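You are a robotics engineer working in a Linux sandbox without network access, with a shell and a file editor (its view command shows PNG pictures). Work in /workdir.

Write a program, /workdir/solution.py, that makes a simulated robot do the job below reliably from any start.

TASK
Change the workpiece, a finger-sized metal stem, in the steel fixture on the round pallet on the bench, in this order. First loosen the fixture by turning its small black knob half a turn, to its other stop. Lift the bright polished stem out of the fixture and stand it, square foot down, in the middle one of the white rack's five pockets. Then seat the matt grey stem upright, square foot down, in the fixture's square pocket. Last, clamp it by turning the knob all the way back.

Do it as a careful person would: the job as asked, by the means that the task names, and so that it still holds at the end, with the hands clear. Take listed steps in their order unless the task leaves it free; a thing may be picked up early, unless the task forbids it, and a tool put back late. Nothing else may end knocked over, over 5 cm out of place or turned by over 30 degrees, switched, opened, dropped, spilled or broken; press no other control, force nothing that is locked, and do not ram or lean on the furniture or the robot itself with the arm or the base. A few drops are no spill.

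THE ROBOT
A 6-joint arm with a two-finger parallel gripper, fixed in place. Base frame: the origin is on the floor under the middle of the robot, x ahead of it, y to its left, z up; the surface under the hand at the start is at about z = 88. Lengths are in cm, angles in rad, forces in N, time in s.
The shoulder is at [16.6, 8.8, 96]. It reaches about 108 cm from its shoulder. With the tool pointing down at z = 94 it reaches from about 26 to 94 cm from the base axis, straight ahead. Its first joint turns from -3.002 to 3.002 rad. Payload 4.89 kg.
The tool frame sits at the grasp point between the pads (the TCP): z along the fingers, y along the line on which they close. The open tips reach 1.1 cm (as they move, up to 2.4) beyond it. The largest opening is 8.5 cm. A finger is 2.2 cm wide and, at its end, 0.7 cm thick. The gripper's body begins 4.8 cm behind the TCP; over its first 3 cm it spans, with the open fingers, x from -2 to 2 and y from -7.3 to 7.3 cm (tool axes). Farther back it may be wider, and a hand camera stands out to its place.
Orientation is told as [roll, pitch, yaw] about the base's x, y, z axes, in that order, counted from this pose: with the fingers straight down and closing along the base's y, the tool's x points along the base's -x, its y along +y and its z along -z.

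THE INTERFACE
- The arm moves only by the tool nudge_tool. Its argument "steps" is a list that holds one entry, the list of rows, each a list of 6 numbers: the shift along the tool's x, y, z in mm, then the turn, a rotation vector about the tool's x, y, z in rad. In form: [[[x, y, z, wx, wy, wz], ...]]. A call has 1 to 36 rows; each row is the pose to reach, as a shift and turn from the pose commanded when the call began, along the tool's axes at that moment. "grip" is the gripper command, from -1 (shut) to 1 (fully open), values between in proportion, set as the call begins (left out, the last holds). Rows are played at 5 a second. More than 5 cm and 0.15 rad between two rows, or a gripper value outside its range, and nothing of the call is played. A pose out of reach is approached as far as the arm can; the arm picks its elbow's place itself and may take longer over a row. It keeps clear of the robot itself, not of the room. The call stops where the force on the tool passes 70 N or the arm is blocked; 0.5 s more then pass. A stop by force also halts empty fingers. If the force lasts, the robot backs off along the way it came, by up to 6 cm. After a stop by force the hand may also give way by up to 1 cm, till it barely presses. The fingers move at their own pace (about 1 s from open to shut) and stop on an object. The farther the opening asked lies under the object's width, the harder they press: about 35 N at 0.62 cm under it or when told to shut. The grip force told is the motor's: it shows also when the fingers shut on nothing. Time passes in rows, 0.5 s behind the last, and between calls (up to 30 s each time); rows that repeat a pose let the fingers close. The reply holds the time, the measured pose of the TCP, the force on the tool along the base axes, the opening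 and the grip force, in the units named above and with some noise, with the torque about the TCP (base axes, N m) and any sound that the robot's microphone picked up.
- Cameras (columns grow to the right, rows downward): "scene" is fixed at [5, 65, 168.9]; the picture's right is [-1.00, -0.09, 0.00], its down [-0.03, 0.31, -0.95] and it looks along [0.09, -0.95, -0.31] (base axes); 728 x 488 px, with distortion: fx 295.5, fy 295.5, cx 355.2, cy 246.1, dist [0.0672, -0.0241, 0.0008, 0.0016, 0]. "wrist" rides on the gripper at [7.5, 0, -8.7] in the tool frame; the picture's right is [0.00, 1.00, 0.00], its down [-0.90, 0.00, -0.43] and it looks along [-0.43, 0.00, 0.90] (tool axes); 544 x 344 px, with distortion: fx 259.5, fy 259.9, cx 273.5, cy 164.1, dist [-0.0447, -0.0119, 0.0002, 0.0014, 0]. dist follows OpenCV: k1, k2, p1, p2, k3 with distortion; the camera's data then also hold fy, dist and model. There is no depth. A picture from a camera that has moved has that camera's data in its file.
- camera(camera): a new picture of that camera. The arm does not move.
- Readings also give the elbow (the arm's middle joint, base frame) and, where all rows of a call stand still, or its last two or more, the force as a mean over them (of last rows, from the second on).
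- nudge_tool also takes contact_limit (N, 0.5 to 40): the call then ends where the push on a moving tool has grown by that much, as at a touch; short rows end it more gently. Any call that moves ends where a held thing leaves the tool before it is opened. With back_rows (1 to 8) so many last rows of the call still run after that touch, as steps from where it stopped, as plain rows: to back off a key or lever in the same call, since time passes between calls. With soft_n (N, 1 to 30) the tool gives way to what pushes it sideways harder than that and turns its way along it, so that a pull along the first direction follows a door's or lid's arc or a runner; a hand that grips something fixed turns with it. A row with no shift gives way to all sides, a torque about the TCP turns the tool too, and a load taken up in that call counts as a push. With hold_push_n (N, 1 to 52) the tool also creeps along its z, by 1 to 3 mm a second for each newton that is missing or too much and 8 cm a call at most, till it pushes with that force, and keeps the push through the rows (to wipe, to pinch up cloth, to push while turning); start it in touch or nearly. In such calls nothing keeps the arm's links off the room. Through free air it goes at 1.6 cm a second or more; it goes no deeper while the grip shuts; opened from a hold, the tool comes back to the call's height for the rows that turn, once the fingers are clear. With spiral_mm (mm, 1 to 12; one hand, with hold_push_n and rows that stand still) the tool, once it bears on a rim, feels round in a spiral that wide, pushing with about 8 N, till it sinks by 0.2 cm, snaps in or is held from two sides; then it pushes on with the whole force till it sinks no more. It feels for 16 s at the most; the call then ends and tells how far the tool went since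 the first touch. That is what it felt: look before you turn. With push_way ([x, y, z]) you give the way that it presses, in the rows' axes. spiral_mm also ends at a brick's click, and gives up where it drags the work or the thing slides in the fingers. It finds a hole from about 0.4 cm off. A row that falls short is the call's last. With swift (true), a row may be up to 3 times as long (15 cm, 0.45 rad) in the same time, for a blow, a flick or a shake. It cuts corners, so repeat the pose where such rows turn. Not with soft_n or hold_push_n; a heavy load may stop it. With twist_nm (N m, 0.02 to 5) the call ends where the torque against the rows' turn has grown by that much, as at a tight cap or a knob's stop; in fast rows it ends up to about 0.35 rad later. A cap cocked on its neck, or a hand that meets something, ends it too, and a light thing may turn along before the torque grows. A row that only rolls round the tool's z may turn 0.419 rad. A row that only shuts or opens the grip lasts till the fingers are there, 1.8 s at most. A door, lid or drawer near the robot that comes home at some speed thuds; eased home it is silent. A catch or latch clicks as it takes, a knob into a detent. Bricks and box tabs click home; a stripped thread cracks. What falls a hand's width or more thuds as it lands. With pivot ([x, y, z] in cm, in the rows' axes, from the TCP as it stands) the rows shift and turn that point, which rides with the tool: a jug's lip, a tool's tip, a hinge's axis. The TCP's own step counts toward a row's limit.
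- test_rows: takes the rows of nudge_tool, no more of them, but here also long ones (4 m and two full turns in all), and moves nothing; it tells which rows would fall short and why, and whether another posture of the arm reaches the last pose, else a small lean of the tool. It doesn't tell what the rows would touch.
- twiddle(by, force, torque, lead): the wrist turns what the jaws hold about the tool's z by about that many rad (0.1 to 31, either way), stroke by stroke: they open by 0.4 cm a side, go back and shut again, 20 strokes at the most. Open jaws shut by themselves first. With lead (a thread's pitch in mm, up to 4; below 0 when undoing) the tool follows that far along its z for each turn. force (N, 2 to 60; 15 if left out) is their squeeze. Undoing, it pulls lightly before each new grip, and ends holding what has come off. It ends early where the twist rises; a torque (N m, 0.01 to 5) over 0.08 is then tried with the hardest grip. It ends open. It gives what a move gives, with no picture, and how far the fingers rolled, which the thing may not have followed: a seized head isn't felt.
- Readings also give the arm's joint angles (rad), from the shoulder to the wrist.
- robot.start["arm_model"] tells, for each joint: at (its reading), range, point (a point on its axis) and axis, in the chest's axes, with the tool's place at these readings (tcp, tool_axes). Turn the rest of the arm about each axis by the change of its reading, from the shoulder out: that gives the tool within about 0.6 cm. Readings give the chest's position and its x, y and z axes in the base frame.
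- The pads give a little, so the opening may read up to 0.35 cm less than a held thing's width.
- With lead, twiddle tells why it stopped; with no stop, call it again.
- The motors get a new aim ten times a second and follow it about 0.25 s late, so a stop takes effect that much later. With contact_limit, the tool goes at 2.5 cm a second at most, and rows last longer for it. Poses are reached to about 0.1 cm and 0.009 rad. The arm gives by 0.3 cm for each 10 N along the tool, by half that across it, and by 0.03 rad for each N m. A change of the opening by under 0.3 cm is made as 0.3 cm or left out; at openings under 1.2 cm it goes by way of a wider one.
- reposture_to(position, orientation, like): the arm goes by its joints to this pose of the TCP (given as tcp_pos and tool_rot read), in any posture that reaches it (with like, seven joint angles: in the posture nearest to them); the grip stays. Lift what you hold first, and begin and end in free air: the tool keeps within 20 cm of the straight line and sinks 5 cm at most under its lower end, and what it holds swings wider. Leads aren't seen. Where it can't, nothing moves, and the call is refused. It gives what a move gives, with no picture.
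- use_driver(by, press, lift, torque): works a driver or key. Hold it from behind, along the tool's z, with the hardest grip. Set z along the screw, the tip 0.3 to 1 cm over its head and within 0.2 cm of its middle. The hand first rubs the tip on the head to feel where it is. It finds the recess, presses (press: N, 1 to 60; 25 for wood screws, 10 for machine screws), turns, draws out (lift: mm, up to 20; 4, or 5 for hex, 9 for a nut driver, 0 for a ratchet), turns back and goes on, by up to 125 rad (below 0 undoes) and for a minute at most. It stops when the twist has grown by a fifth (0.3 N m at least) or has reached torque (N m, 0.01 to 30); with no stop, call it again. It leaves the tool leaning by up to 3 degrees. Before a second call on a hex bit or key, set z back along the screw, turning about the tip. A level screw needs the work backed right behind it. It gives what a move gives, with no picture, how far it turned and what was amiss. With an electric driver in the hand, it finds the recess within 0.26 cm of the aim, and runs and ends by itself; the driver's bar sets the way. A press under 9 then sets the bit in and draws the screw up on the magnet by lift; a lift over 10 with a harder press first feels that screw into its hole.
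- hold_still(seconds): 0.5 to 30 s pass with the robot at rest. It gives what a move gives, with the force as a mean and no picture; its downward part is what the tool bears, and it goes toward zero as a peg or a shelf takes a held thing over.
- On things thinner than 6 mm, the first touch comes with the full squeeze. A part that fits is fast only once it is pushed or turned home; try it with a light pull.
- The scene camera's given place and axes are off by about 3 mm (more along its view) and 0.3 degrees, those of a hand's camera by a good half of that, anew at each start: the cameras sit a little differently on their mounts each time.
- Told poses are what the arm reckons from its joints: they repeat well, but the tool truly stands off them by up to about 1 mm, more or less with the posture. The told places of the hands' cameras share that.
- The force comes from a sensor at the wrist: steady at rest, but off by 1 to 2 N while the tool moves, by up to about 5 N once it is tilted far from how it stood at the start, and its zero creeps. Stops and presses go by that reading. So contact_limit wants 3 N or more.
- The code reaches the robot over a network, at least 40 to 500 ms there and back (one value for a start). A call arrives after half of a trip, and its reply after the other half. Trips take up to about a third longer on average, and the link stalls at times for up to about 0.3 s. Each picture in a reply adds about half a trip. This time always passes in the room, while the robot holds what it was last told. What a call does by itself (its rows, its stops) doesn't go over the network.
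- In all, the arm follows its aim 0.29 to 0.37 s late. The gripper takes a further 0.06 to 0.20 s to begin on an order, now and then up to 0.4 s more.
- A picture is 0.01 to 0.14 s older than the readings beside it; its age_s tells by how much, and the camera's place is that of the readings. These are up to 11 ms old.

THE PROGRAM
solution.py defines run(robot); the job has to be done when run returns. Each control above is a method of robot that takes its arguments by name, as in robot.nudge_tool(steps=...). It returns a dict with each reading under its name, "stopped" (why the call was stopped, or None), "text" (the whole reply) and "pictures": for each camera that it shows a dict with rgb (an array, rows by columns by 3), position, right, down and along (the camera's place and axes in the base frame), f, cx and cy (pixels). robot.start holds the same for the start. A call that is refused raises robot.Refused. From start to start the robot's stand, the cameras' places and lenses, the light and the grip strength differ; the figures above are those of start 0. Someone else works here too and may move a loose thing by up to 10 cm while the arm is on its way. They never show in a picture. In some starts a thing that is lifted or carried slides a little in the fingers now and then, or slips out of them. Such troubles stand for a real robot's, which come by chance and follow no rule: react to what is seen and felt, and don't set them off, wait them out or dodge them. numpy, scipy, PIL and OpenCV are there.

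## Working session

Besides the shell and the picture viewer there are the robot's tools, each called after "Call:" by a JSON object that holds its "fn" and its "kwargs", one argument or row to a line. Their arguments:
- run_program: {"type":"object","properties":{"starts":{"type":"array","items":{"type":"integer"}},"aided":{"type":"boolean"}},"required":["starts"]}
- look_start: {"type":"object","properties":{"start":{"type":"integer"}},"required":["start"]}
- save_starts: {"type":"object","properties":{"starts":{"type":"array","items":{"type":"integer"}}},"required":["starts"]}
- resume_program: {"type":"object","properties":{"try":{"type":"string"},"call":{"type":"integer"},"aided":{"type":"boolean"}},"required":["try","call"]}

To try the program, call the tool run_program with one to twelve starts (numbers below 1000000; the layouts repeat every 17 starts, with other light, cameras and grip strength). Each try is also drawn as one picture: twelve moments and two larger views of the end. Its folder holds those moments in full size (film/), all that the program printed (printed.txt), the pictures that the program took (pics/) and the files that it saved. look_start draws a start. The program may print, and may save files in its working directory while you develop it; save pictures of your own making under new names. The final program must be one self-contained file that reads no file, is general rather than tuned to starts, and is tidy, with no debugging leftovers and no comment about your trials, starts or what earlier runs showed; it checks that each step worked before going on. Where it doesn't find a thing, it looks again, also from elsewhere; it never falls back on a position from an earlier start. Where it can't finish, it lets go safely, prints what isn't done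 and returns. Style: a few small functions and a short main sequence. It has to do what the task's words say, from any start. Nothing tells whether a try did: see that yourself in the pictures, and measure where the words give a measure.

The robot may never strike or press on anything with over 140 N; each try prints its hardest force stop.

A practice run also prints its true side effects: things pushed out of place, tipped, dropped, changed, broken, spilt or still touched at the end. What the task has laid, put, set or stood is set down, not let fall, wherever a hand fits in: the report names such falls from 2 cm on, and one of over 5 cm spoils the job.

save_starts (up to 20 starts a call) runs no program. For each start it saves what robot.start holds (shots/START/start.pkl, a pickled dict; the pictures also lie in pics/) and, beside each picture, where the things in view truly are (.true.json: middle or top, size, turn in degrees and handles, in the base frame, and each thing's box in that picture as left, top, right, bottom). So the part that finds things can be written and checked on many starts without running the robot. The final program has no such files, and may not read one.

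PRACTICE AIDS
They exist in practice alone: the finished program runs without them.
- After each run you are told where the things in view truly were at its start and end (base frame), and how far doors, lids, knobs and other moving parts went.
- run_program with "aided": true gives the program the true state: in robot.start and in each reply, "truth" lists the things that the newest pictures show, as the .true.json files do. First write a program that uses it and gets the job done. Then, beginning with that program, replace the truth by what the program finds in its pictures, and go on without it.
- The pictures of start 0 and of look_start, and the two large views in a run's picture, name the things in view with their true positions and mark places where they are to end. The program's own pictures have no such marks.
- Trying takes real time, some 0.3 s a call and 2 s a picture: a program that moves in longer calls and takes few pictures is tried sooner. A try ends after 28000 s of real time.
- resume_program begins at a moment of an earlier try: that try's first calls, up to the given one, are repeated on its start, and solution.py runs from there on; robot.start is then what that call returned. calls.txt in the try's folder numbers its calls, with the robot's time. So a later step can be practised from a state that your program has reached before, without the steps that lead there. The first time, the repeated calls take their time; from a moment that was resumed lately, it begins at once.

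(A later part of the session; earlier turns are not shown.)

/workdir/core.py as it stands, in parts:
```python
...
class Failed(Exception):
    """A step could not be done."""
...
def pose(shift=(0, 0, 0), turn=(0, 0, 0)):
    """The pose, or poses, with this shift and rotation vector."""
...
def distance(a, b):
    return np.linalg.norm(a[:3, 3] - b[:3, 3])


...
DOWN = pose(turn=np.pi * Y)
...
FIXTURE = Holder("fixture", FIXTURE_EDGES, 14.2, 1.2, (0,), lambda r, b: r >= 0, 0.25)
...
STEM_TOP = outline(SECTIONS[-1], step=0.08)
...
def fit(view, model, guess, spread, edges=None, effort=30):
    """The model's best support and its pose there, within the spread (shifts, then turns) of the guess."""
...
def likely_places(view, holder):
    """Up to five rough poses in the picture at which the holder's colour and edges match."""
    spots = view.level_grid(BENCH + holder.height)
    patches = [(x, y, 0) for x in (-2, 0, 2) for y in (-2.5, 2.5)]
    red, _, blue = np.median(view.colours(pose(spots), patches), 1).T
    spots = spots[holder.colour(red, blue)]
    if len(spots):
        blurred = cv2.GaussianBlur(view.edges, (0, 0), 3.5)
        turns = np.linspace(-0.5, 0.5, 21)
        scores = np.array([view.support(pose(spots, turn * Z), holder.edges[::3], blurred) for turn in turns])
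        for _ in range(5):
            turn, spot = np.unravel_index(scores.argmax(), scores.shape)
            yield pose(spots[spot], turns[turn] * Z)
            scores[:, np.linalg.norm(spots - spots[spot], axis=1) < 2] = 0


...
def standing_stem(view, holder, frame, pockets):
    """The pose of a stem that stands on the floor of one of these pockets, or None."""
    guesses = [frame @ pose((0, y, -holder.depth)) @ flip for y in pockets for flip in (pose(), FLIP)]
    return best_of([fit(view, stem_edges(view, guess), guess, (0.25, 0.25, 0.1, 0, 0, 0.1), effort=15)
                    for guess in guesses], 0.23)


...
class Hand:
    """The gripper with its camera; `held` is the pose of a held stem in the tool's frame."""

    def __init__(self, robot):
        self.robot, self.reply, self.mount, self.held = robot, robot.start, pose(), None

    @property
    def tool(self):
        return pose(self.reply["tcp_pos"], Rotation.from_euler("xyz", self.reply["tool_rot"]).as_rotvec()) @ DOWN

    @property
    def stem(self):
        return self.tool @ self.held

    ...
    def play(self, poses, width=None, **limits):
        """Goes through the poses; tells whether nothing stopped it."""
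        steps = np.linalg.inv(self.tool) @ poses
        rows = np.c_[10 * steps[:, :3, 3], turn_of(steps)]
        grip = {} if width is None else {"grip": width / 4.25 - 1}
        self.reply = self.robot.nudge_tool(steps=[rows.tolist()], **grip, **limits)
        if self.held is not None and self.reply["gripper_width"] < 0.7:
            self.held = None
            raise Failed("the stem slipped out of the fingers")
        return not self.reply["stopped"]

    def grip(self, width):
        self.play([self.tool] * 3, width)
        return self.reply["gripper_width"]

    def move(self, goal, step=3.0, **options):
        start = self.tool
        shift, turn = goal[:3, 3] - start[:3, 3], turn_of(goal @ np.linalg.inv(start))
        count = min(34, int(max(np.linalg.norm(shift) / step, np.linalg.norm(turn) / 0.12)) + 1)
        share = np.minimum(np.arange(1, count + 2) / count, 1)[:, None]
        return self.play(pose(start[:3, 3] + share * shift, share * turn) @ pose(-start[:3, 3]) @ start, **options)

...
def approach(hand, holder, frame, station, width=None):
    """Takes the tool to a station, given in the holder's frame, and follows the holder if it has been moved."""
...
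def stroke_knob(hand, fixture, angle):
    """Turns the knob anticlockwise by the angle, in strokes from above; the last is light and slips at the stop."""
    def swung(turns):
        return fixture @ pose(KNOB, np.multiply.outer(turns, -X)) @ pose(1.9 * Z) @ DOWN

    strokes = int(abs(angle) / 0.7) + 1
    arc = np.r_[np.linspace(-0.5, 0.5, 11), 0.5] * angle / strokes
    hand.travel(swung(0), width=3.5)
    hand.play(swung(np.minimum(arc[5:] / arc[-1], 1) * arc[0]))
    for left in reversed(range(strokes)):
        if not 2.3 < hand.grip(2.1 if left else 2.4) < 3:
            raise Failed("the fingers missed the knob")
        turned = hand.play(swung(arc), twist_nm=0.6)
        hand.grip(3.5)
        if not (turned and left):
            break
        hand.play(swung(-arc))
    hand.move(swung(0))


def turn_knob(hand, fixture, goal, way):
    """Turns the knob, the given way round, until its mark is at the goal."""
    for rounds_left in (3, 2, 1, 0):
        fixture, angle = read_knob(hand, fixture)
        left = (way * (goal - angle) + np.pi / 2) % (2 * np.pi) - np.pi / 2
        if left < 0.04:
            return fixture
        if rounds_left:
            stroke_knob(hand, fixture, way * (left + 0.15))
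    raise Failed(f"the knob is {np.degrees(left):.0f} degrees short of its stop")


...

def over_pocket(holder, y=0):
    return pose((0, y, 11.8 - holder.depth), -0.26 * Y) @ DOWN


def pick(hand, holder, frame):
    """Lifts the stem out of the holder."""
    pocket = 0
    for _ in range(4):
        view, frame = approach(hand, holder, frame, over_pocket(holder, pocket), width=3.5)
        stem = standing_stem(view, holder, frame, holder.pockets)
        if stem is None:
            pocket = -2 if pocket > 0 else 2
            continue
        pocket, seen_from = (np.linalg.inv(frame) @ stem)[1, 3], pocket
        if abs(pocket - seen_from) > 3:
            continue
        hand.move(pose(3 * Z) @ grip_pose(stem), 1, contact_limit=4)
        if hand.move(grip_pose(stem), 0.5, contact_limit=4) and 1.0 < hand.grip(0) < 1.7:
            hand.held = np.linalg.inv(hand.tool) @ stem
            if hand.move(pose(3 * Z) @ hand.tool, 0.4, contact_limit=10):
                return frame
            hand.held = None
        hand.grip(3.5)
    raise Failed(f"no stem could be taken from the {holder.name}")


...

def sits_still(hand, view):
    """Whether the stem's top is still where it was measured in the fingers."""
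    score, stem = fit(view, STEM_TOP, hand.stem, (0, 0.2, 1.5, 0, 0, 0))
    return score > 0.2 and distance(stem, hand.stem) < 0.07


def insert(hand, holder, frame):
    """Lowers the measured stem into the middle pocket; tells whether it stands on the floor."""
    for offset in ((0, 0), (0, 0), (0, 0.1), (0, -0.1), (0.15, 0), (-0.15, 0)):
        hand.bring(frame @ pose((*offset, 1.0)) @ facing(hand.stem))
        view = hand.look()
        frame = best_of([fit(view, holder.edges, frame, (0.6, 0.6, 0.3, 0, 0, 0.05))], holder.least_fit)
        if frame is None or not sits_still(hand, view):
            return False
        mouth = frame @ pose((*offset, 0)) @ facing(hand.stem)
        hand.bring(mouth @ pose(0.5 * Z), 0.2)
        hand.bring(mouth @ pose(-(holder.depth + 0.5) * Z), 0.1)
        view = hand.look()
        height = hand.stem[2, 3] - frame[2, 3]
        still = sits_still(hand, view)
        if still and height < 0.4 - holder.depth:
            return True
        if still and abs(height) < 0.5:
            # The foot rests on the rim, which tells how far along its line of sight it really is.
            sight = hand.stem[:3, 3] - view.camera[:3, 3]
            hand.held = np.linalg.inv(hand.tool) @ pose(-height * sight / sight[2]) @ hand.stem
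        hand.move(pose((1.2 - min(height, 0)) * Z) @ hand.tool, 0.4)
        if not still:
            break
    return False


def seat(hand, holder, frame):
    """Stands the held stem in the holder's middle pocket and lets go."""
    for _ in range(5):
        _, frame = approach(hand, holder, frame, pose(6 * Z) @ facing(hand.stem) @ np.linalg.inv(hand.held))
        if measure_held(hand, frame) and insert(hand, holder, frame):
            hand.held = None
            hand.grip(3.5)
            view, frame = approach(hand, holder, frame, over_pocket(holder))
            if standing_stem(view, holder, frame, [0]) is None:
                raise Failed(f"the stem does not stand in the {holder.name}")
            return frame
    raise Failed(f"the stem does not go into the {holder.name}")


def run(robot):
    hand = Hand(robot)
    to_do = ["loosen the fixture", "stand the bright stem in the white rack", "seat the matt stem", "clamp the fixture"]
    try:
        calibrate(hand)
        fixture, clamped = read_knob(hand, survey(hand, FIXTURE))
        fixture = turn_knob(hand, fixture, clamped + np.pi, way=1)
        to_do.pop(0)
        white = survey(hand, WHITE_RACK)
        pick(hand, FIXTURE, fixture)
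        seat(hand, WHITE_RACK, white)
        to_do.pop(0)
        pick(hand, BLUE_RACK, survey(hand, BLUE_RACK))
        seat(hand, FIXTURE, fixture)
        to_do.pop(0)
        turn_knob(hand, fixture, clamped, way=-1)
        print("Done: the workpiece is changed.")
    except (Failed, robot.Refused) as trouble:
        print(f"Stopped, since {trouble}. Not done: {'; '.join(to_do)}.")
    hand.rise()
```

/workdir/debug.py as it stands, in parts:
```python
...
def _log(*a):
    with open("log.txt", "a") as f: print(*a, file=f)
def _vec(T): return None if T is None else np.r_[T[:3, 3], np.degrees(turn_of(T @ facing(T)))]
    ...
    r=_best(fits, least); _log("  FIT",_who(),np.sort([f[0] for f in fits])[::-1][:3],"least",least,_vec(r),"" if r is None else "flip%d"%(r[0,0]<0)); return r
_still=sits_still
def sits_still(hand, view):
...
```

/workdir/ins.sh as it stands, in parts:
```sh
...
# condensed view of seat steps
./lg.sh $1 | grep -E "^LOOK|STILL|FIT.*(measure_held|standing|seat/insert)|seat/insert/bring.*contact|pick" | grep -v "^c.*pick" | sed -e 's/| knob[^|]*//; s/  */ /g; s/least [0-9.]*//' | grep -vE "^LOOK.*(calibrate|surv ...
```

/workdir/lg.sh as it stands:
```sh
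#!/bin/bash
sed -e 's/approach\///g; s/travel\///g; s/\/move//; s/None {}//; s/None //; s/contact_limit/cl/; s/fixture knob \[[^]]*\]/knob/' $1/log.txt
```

```bash
cd /workdir; for d in runs/013_*; do echo $d $(grep MARK $d/log.txt | awk '{print $2}') '|' $(grep "FIT.*read_knob/search" $d/log.txt | sed 's/.*search \[\([0-9.]*\).*/\1/') '|' $(grep "FIT.*standing" $d/log.txt | sed 's/.*stem \[\([0-9.]*\).*/\1/') '|' $(grep "FIT calibrate" $d/log.txt | sed 's/.*calibrate \[\([0-9.]*\).*/\1/') '|' $(grep "FIT survey" $d/log.txt | grep -v None| sed 's/.*search \[\([0-9.]*\).*/\1/') '|' $(grep "FIT seat/search" $d/log.txt | sed 's/.*search \[\([0-9.]*\).*/\1/'); done; grep -h "stroke_knob.*twist" runs/013_start1[23]/log.txt | sed 's/.*F \[/F [/' | head -20; grep -hi "sound\|hear" runs/013_*/log.txt | sed 's/.*w [0-9.]* [0-9.]*//' | sort | uniq -c
```

```text
runs/013_start12 -0.2 0.3 179.9 -179.8 0.2 | | 0.31 0.39 0.47 0.37 | 0.67 | 0.51 0.85 0.72 |
runs/013_start13 0.7 0.2 -179.5 -179.9 0.1 | | 0.28 0.35 0.42 0.37 | 0.64 | 0.47 0.83 0.65 |
runs/013_start14 0.0 -0.6 -179.6 179.0 26.3 -0.7 | | 0.34 0.38 0.46 0.39 | 0.68 | 0.48 0.84 0.7 |
runs/013_start15 -0.3 0.0 -179.7 179.7 0.1 | | 0.33 0.4 0.43 0.38 | 0.68 | 0.5 0.85 0.71 |
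runs/013_start16 -0.0 0.3 -179.8 179.8 12.5 4.1 -0.3 | | 0.32 0.39 0.49 0.38 | 0.7 | 0.48 0.85 0.72 |
runs/013_start17 0.1 0.2 179.9 179.9 10.1 0.2 | | 0.31 0.36 0.43 0.36 | 0.67 | 0.42 0.82 0.69 |
runs/013_start18 0.3 0.2 -179.9 -179.9 0.2 | | 0.31 0.38 0.47 0.41 | 0.69 | 0.54 0.84 0.73 |
runs/013_start19 0.3 0.3 179.9 179.7 30.1 0.3 | | 0.31 0.38 0.48 0.39 | 0.69 | 0.48 0.84 0.7 |
F [1.3, -0.2, 1.9] M [-0.03, -0.08, -0.27] w 2.68 26.4 
F [0.8, -0.8, -0.4] M [0.17, 0.03, -0.08] w 2.68 26.6 
F [1.5, -0.2, 1.7] M [0.08, -0.11, -0.3] w 2.68 26.3 
F [4.7, -0.3, -0.8] M [0.04, -0.08, -0.06] w 2.68 26.0 
F [1.5, -1.7, -2.0] M [-0.07, 0.09, -0.04] w 2.68 13.2 
F [-1.9, 2.4, 0.3] M [-0.26, -0.02, 0.01] w 2.68 26.6 
F [-1.7, -1.6, 0.8] M [-0.19, -0.23, 0.21] w 2.68 25.9 
F [-4.2, -0.8, 0.4] M [-0.2, -0.07, 0.24] w 2.68 26.1 
F [-1.1, 1.1, 1.2] M [-0.23, -0.18, 0.2] w 2.68 26.2 
F [-5.0, -1.5, 0.9] M [-0.34, -0.01, 0.01] w 2.68 13.4 
F [3.2, -0.5, 2.8] M [0.14, 0.07, -0.05] w 2.68 25.6 
F [0.2, 1.5, 3.2] M [0.27, 0.04, -0.08] w 2.68 25.6 
F [3.7, 1.8, 1.5] M [0.11, -0.01, -0.06] w 2.68 25.9 
F [0.4, 0.3, 1.1] M [0.03, 0.03, -0.25] w 2.68 24.7 
F [0.4, 1.9, 1.0] M [0.24, 0.15, -0.1] w 2.68 13.0 
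F [-1.8, 1.2, 1.7] M [0.09, 0.05, 0.03] w 2.68 25.6 
F [-2.8, 0.9, 0.6] M [-0.04, -0.01, 0.02] w 2.68 24.9 
F [-1.1, 2.0, -0.2] M [-0.06, -0.13, 0.04] w 2.68 25.6 
F [2.6, 2.4, -0.6] M [-0.09, -0.05, 0.06] w 2.68 25.3 
F [-2.2, 2.7, 0.3] M [-0.3, -0.01, 0.06] w 2.68 12.9 
```

```bash
cd /workdir; for s in 16 14 19; do echo == $s; grep -E "stroke_knob.*twist|MARK|LOOK.*read_knob" runs/013_start$s/log.txt | tail -n +11 | sed -e 's/.*-> \[[^]]*\]//; s/err \[[^]]*\]//; s/LOOK.*fixture knob \[[^]]*\]\s*\([-0-9.]*\).*/knob \1/' | cut -c1-200; done
```

```text
== 16
  MARK -179.8
knob 180.0
  MARK 179.8
 [0.332, -0.002, -0.002]  F [-0.7, -0.8, -3.0] M [-0.11, -0.02, 0.02] w 2.68 14.7 
 [0.328, -0.001, 0.002]  F [0.3, -0.3, 2.2] M [-0.08, 0.03, -0.04] w 2.68 14.8 
 [0.328, -0.005, 0.0]  F [2.9, -1.6, -0.3] M [-0.07, -0.09, 0.0] w 2.68 14.4 
 [0.327, 0.005, 0.002]  F [3.3, -0.1, -0.2] M [-0.07, -0.13, 0.02] w 2.68 15.2 
 [0.325, 0.0, -0.009]  F [0.2, -3.5, -0.1] M [-0.24, -0.01, -0.02] w 2.68 7.1 
knob 12.5
  MARK 12.5
 [0.183, 0.002, -0.011]  F [2.3, -4.1, 0.4] M [-0.05, -0.07, 0.03] w 2.68 6.8 
knob 3.9
  MARK 4.1
 [0.113, 0.002, -0.005]  F [0.4, -1.2, -0.3] M [-0.1, 0.02, 0.0] w 2.68 6.6 
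knob 0.0
  MARK -0.3
== 14
  MARK -179.6
knob 180.0
  MARK 179.0
 [0.326, -0.002, 0.002]  F [-0.7, -2.4, 4.1] M [-0.06, -0.14, 0.1] w 2.69 16.0 
 [0.329, -0.002, 0.002]  F [2.0, -6.0, 1.3] M [-0.15, -0.16, 0.07] w 2.69 15.6 
 [0.323, -0.002, 0.005]  F [-1.9, -6.9, 3.7] M [-0.13, -0.11, 0.07] w 2.69 15.8 
 [0.33, 0.004, 0.005]  F [2.3, -8.2, 2.7] M [-0.17, -0.14, 0.04] w 2.69 15.7 
 [0.323, -0.005, 0.004]  F [0.4, -11.2, 1.8] M [-0.19, -0.07, 0.01] w 2.69 7.6 
knob 26.0
  MARK 26.3
 [0.297, 0.002, 0.002]  F [-0.4, -3.5, 0.5] M [-0.15, -0.03, 0.01] w 2.69 8.1 
knob -0.0
  MARK -0.7
== 19
  MARK 179.9
knob 180.0
  MARK 179.7
 [0.326, 0.003, -0.002]  F [-2.2, -4.3, 2.0] M [-0.04, 0.14, 0.02] w 2.67 42.6 
 [0.326, -0.002, -0.003]  F [1.3, -5.3, 1.5] M [-0.13, 0.06, 0.03] w 2.67 42.1 
 [0.327, 0.004, -0.002]  F [-3.4, -8.5, 5.4] M [-0.24, 0.11, 0.1] w 2.67 43.0 
 [0.325, -0.005, -0.005]  F [1.6, -9.9, 4.6] M [-0.26, -0.18, 0.05] w 2.67 42.5 
 [0.33, 0.003, -0.003]  F [-6.2, -13.6, 3.0] M [-0.26, 0.04, 0.01] w 2.67 16.6 
knob 29.7
  MARK 30.1
 [0.33, -0.003, -0.005]  F [0.9, -2.7, 0.2] M [-0.11, 0.03, -0.02] w 2.67 17.5 
knob -0.0
  MARK 0.3
```

```bash
cd /workdir; ./lg.sh runs/013_start19 | grep -E "stroke_knob|FIT.*read_knob" | tail -n 44 | sed -e 's/turn_knob\///; s/stroke_knob//; s/ t [0-9.]* / /' | cut -c1-190
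```

```text
c 30 /grip 3 2.1 {} -> [80.6, 5.99, 104.42] [0.326, -0.005, -0.003] err [ 0.03 -0.09 -0.03] F [1.0, -3.3, 0.0] M [0.07, 0.02, 0.0] w 2.67 42.6 
c 31  12 {'twist_nm': 0.6} -> [80.58, 7.21, 104.42] [-0.33, -0.004, -0.003] err [ 0.16 -0.03  0.06] F [4.5, -4.6, 1.8] M [0.03, -0.24, 0.01] w 2.67 42.8 
c 32 /grip 3 3.5 {} -> [80.58, 7.21, 104.42] [-0.33, -0.004, -0.003] err [0. 0. 0.] F [-0.6, -1.0, 0.0] M [0.12, -0.11, 0.02] w 3.53 0.1 
c 33  12  -> [80.27, 6.16, 104.34] [0.328, 0.007, 0.002] err [-0.15  0.15 -0.02] F [0.3, -1.5, -0.7] M [0.21, 0.07, 0.0] w 3.53 0.0 
c 34 /grip 3 2.4 {} -> [80.28, 6.02, 104.28] [0.33, 0.005, 0.0] err [ 0.01 -0.14 -0.06] F [1.5, -5.2, 0.2] M [-0.09, -0.04, -0.01] w 2.64 17.2 
c 35  12 {'twist_nm': 0.6} -> [80.31, 7.18, 104.29] [-0.325, 0.002, -0.005] err [-0.11 -0.06 -0.07] F [-1.7, -6.3, 0.2] M [0.3, -0.06, -0.05] w 2.67 18.2 
c 36 /grip 3 3.5 {} -> [80.3, 7.17, 104.29] [-0.325, 0.0, -0.005] err [-0.01 -0.01  0.  ] F [-0.3, -1.2, 0.1] M [0.18, -0.07, 0.0] w 3.56 0.1 
c 37  4  -> [80.53, 6.91, 104.55] [-0.004, -0.005, -0.005] err [0.11 0.28 0.09] F [-0.2, -0.5, 0.3] M [0.07, 0.0, 0.0] w 3.56 0.1 
  FIT read_knob/search [0.39 0.16 0.16] least 0.25 [ 89.05   6.6  102.16   0.     0.    -0.23] flip0
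  FIT read_knob/search [0.36 0.17 0.16] least 0.25 [ 89.06   6.62 102.15   0.     0.    -0.27] flip0
c 108 /rise 5  -> [77.45, 6.64, 113.08] [0.002, -0.698, -0.005] err [0.02 0.01 0.08] F [-2.1, 1.0, -1.2] M [-0.06, -0.36, -0.18] w 8.53 0.1 
c 109  7 3.5 {} -> [80.42, 6.65, 112.97] [0.002, -0.005, -0.005] err [-0.02 -0.01 -0.03] F [0.1, -0.4, -0.4] M [0.05, 0.02, 0.0] w 3.53 0.2 
c 110  10 {'cl': 6} -> [80.46, 6.65, 104.48] [-0.002, 0.002, -0.005] err [ 0.02 -0.01  0.05] F [-1.1, 0.2, -0.2] M [-0.03, -0.17, 0.01] w 3.53 0.0 
c 111  7  -> [80.42, 7.25, 104.3] [-0.327, -0.004, -0.005] err [-0.03 -0.02 -0.03] F [0.2, -0.9, -0.7] M [0.08, 0.01, -0.03] w 3.53 0.0 
c 112 /grip 3 2.1 {} -> [80.42, 7.2, 104.35] [-0.328, -0.003, -0.005] err [ 0.   -0.05  0.05] F [0.4, -1.7, 1.9] M [0.11, 0.03, 0.0] w 2.67 42.6 
c 113  12 {'twist_nm': 0.6} -> [80.43, 6.01, 104.35] [0.326, 0.003, -0.002] err [-0.01 -0.03  0.02] F [-2.2, -4.3, 2.0] M [-0.04, 0.14, 0.02] w 2.67 42.6 
c 114 /grip 3 3.5 {} -> [80.43, 6.0, 104.35] [0.326, 0.003, -0.002] err [ 0.   -0.01  0.  ] F [0.3, 0.1, -0.3] M [-0.01, 0.07, 0.01] w 3.53 0.0 
c 115  12  -> [80.49, 7.4, 104.18] [-0.33, -0.002, -0.003] err [ 0.04  0.13 -0.15] F [-0.3, -0.2, 0.7] M [0.04, -0.07, 0.0] w 3.53 0.1 
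c 116 /grip 3 2.1 {} -> [80.49, 7.22, 104.32] [-0.331, -0.002, -0.005] err [ 0.   -0.18  0.14] F [1.3, -4.4, 2.3] M [-0.09, -0.09, 0.04] w 2.67 42.3 
c 117  12 {'twist_nm': 0.6} -> [80.48, 6.0, 104.33] [0.326, -0.002, -0.003] err [ 0.04 -0.04  0.  ] F [1.3, -5.3, 1.5] M [-0.13, 0.06, 0.03] w 2.67 42.1 
c 118 /grip 3 3.5 {} -> [80.48, 5.99, 104.33] [0.326, -0.002, -0.003] err [ 0.   -0.01  0.  ] F [0.0, 0.2, 0.1] M [-0.04, 0.04, -0.01] w 3.53 0.1 
c 119  12  -> [80.41, 7.44, 104.31] [-0.319, 0.002, -0.007] err [-0.04  0.17 -0.02] F [-0.2, -0.8, -0.2] M [0.08, -0.05, -0.01] w 3.53 0.1 
c 120 /grip 3 2.1 {} -> [80.38, 7.21, 104.43] [-0.328, 0.002, -0.007] err [-0.03 -0.23  0.12] F [-2.1, -5.4, 4.1] M [-0.03, 0.05, 0.02] w 2.67 42.8 
c 121  12 {'twist_nm': 0.6} -> [80.37, 5.98, 104.43] [0.327, 0.004, -0.002] err [-0.07 -0.06  0.1 ] F [-3.4, -8.5, 5.4] M [-0.24, 0.11, 0.1] w 2.67 43.0 
c 122 /grip 3 3.5 {} -> [80.37, 5.97, 104.43] [0.327, 0.004, -0.002] err [ 0.   -0.01  0.  ] F [0.9, 0.2, 0.1] M [-0.05, 0.15, 0.04] w 3.53 0.1 
c 123  12  -> [80.58, 7.54, 104.11] [-0.323, -0.002, -0.004] err [ 0.13  0.27 -0.22] F [-0.3, -2.3, 0.7] M [0.19, -0.05, -0.01] w 3.53 0.8 
c 124 /grip 3 2.1 {} -> [80.58, 7.19, 104.32] [-0.33, -0.003, -0.007] err [ 0.   -0.35  0.21] F [-0.4, -10.6, 4.4] M [-0.1, -0.06, 0.05] w 2.67 42.6 
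c 125  12 {'twist_nm': 0.6} -> [80.56, 6.02, 104.3] [0.325, -0.005, -0.005] err [ 0.12 -0.02 -0.03] F [1.6, -9.9, 4.6] M [-0.26, -0.18, 0.05] w 2.67 42.5 
c 126 /grip 3 3.5 {} -> [80.56, 6.01, 104.3] [0.325, -0.005, -0.005] err [ 0.   -0.01  0.  ] F [-0.1, 0.2, 0.3] M [-0.06, 0.02, -0.01] w 3.53 0.1 
c 127  12  -> [80.31, 7.55, 104.11] [-0.32, 0.003, -0.002] err [-0.14  0.28 -0.22] F [-0.5, -5.0, -1.4] M [0.06, -0.03, -0.03] w 3.56 1.5 
c 128 /grip 3 2.4 {} -> [80.29, 7.18, 104.31] [-0.332, 0.003, -0.007] err [-0.02 -0.37  0.2 ] F [-3.9, -12.0, 3.0] M [-0.28, -0.12, 0.06] w 2.67 16.4 
c 129  12 {'twist_nm': 0.6} -> [80.3, 6.01, 104.31] [0.33, 0.003, -0.003] err [-0.14 -0.03 -0.02] F [-6.2, -13.6, 3.0] M [-0.26, 0.04, 0.01] w 2.67 16.6 
c 130 /grip 3 3.5 {} -> [80.3, 6.0, 104.31] [0.33, 0.003, -0.003] err [ 0.   -0.01  0.  ] F [-0.4, -0.1, -0.6] M [0.04, -0.03, -0.01] w 3.56 0.0 
c 131  4  -> [80.56, 7.05, 104.18] [0.009, 0.0, -0.003] err [ 0.12  0.39 -0.25] F [-2.2, -5.7, -2.6] M [0.04, -0.11, -0.03] w 3.6 2.4 
  FIT read_knob/search [0.39 0.16 0.16] least 0.25 [ 89.03   6.6  102.17   0.     0.    -0.22] flip0
c 136 /rise 4  -> [77.45, 6.71, 113.01] [0.002, -0.7, -0.003] err [0.03 0.02 0.01] F [-3.0, 0.5, -1.4] M [-0.01, -0.49, -0.12] w 8.53 0.1 
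c 137  7 3.5 {} -> [80.37, 6.59, 112.96] [-0.002, 0.002, -0.003] err [-0.04 -0.04 -0.04] F [-0.9, -0.1, -0.2] M [0.0, -0.12, 0.0] w 3.47 0.1 
c 138  10 {'cl': 6} -> [80.4, 6.59, 104.49] [-0.002, 0.002, -0.003] err [-0.01 -0.04  0.04] F [-0.8, -0.1, -0.1] M [0.01, -0.11, 0.01] w 3.47 0.1 
c 139  7  -> [80.5, 7.33, 104.31] [-0.333, 0.002, -0.01] err [ 0.09  0.08 -0.04] F [-0.8, -0.5, -0.8] M [0.02, -0.11, 0.02] w 3.47 0.0 
c 140 /grip 3 2.4 {} -> [80.49, 7.22, 104.39] [-0.335, 0.002, -0.012] err [-0.01 -0.11  0.08] F [0.2, -3.4, 1.6] M [0.01, -0.05, 0.02] w 2.67 17.1 
c 141  12 {'twist_nm': 0.6} -> [80.42, 6.02, 104.32] [0.33, -0.003, -0.005] err [ 0.01  0.01 -0.03] F [0.9, -2.7, 0.2] M [-0.11, 0.03, -0.02] w 2.67 17.5 
c 142 /grip 3 3.5 {} -> [80.39, 6.1, 104.32] [0.339, -0.001, 0.004] err [-0.03  0.08  0.  ] F [0.3, -0.8, 0.3] M [0.08, 0.07, 0.03] w 3.56 0.0 
c 143  4  -> [80.36, 6.66, 104.43] [0.0, 0.002, -0.005] err [-0.05  0.03 -0.02] F [-0.9, -0.7, -0.5] M [0.09, -0.11, -0.02] w 3.56 0.0 
  FIT read_knob/search [0.38 0.16 0.16] least 0.25 [ 89.04   6.58 102.16   0.     0.    -0.31] flip0
```

```bash
cd /workdir; cp core.py tmp/core_v1.py; python - <<'E'
s=open('core.py').read()
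def rep(a,b):
    global s
    assert s.count(a)==1,a
    s=s.replace(a,b)
rep('''    """The gripper with its camera; `held` is the pose of a held stem in the tool's frame."""

    def __init__(self, robot):
        self.robot, self.reply, self.mount, self.held = robot, robot.start, pose(), None
''','''    """The gripper with its camera. `aim` is the pose last commanded, `held` a held stem's pose in the tool's frame."""

    def __init__(self, robot):
        self.robot, self.reply, self.mount, self.held = robot, robot.start, pose(), None
        self.aim = self.tool
''')
rep('''        steps = np.linalg.inv(self.tool) @ poses
''','''        steps = np.linalg.inv(self.aim) @ poses
''')
rep('''**grip, **limits)
''','''**grip, **limits)
        self.aim = self.tool if self.reply["stopped"] else poses[-1]
''')
rep('''self.play([self.tool] * 3, width)''','''self.play([self.aim] * 3, width)''')
rep('''        start = self.tool
        shift''','''        start = self.aim = self.tool
        shift''')
rep('''        if not 2.3 < hand.grip(2.1 if left else 2.4) < 3:
            raise Failed("the fingers missed the knob")
''','''        if not 2.3 < hand.grip(2.1 if left else 2.4) < 3:
            raise Failed("the fingers missed the knob")
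        if hand.reply["grasp_force"] < 12:
            hand.grip(2.0)
''')
rep('''for rounds_left in (3, 2, 1, 0):''','''for rounds_left in reversed(range(6)):''')
rep('''def pick(hand, holder, frame):
    """Lifts the stem out of the holder."""
    pocket = 0
    for _ in range(4):
        view, frame = approach(hand, holder, frame, over_pocket(holder, pocket), width=3.5)
        stem = standing_stem(view, holder, frame, holder.pockets)
        if stem is None:
            pocket = -2 if pocket > 0 else 2
            continue
        pocket, seen_from = (np.linalg.inv(frame) @ stem)[1, 3], pocket
        if abs(pocket - seen_from) > 3:
            continue
        hand.move''','''def find_stem(hand, holder, frame, pockets):
    """Looks from above, and if need be from either side, for a stem that stands in one of these pockets."""
    for y in (*pockets, 2, -2):
        station = pose((0, y, 11.8 - holder.depth), -0.26 * Y) @ DOWN
        view, frame = approach(hand, holder, frame, station, width=3.5)
        stem = standing_stem(view, holder, frame, [pocket for pocket in pockets if abs(pocket - y) < 3])
        if stem is not None:
            return frame, stem
    raise Failed(f"no stem is seen standing in the {holder.name}")


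def pick(hand, holder, frame):
    """Lifts the stem out of the holder."""
    for _ in range(3):
        frame, stem = find_stem(hand, holder, frame, holder.pockets)
        hand.move''')
rep('''def over_pocket(holder, y=0):
    return pose((0, y, 11.8 - holder.depth), -0.26 * Y) @ DOWN


''','')
rep('''def sits_still(hand, view):
    """Whether the stem's top is still where it was measured in the fingers."""
    score, stem = fit(view, STEM_TOP, hand.stem, (0, 0.2, 1.5, 0, 0, 0))
    return score > 0.2 and distance(stem, hand.stem) < 0.07
''','''def slide(hand, view):
    """How far the stem's top has moved since it was measured in the fingers."""
    score, stem = fit(view, STEM_TOP, hand.stem, (0, 0.2, 1.5, 0, 0, 0))
    return distance(stem, hand.stem) if score > 0.2 else np.inf
''')
rep('''if frame is None or not sits_still(hand, view):''','''if frame is None or slide(hand, view) > 0.1:''')
rep('''        height = hand.stem[2, 3] - frame[2, 3]
        still = sits_still(hand, view)
        if still and height < 0.4 - holder.depth:
            return True
        if still and abs(height) < 0.5:
''','''        height, slid = hand.stem[2, 3] - frame[2, 3], slide(hand, view)
        if slid < 0.3 and abs(height + holder.depth) < 0.35:
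            return True
        if slid < 0.1 and abs(height) < 0.5:
''')
rep('''        if not still:
            break
''','''        if slid > 0.1:
            break
''')
rep('''    for _ in range(5):
        _, frame = approach(hand, holder, frame, pose(6''','''    for _ in range(8):
        _, frame = approach(hand, holder, frame, pose(6''')
rep('''            view, frame = approach(hand, holder, frame, over_pocket(holder))
            if standing_stem(view, holder, frame, [0]) is None:
                raise Failed(f"the stem does not stand in the {holder.name}")
            return frame
''','''            return find_stem(hand, holder, frame, [0])[0]
''')
rep('''        turn_knob(hand, fixture, clamped, way=-1)
''','''        fixture = turn_knob(hand, fixture, clamped, way=-1)
        find_stem(hand, FIXTURE, fixture, [0])
''')
open('core.py','w').write(s)
d=open('debug.py').read()
a=d.index('_still=sits_still'); b=d.index('_mark=')
d=d[:a]+'''_slide=slide
def slide(hand, view):
    r=_slide(hand, view)
    _log("  STILL",r<0.1,round(r,2),"foot",_vec(hand.stem)); return r
'''+d[b:]
open('debug.py','w').write(d)
E
cat core.py debug.py > solution.py; python -c "import solution"
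```

```text
(no output)
```

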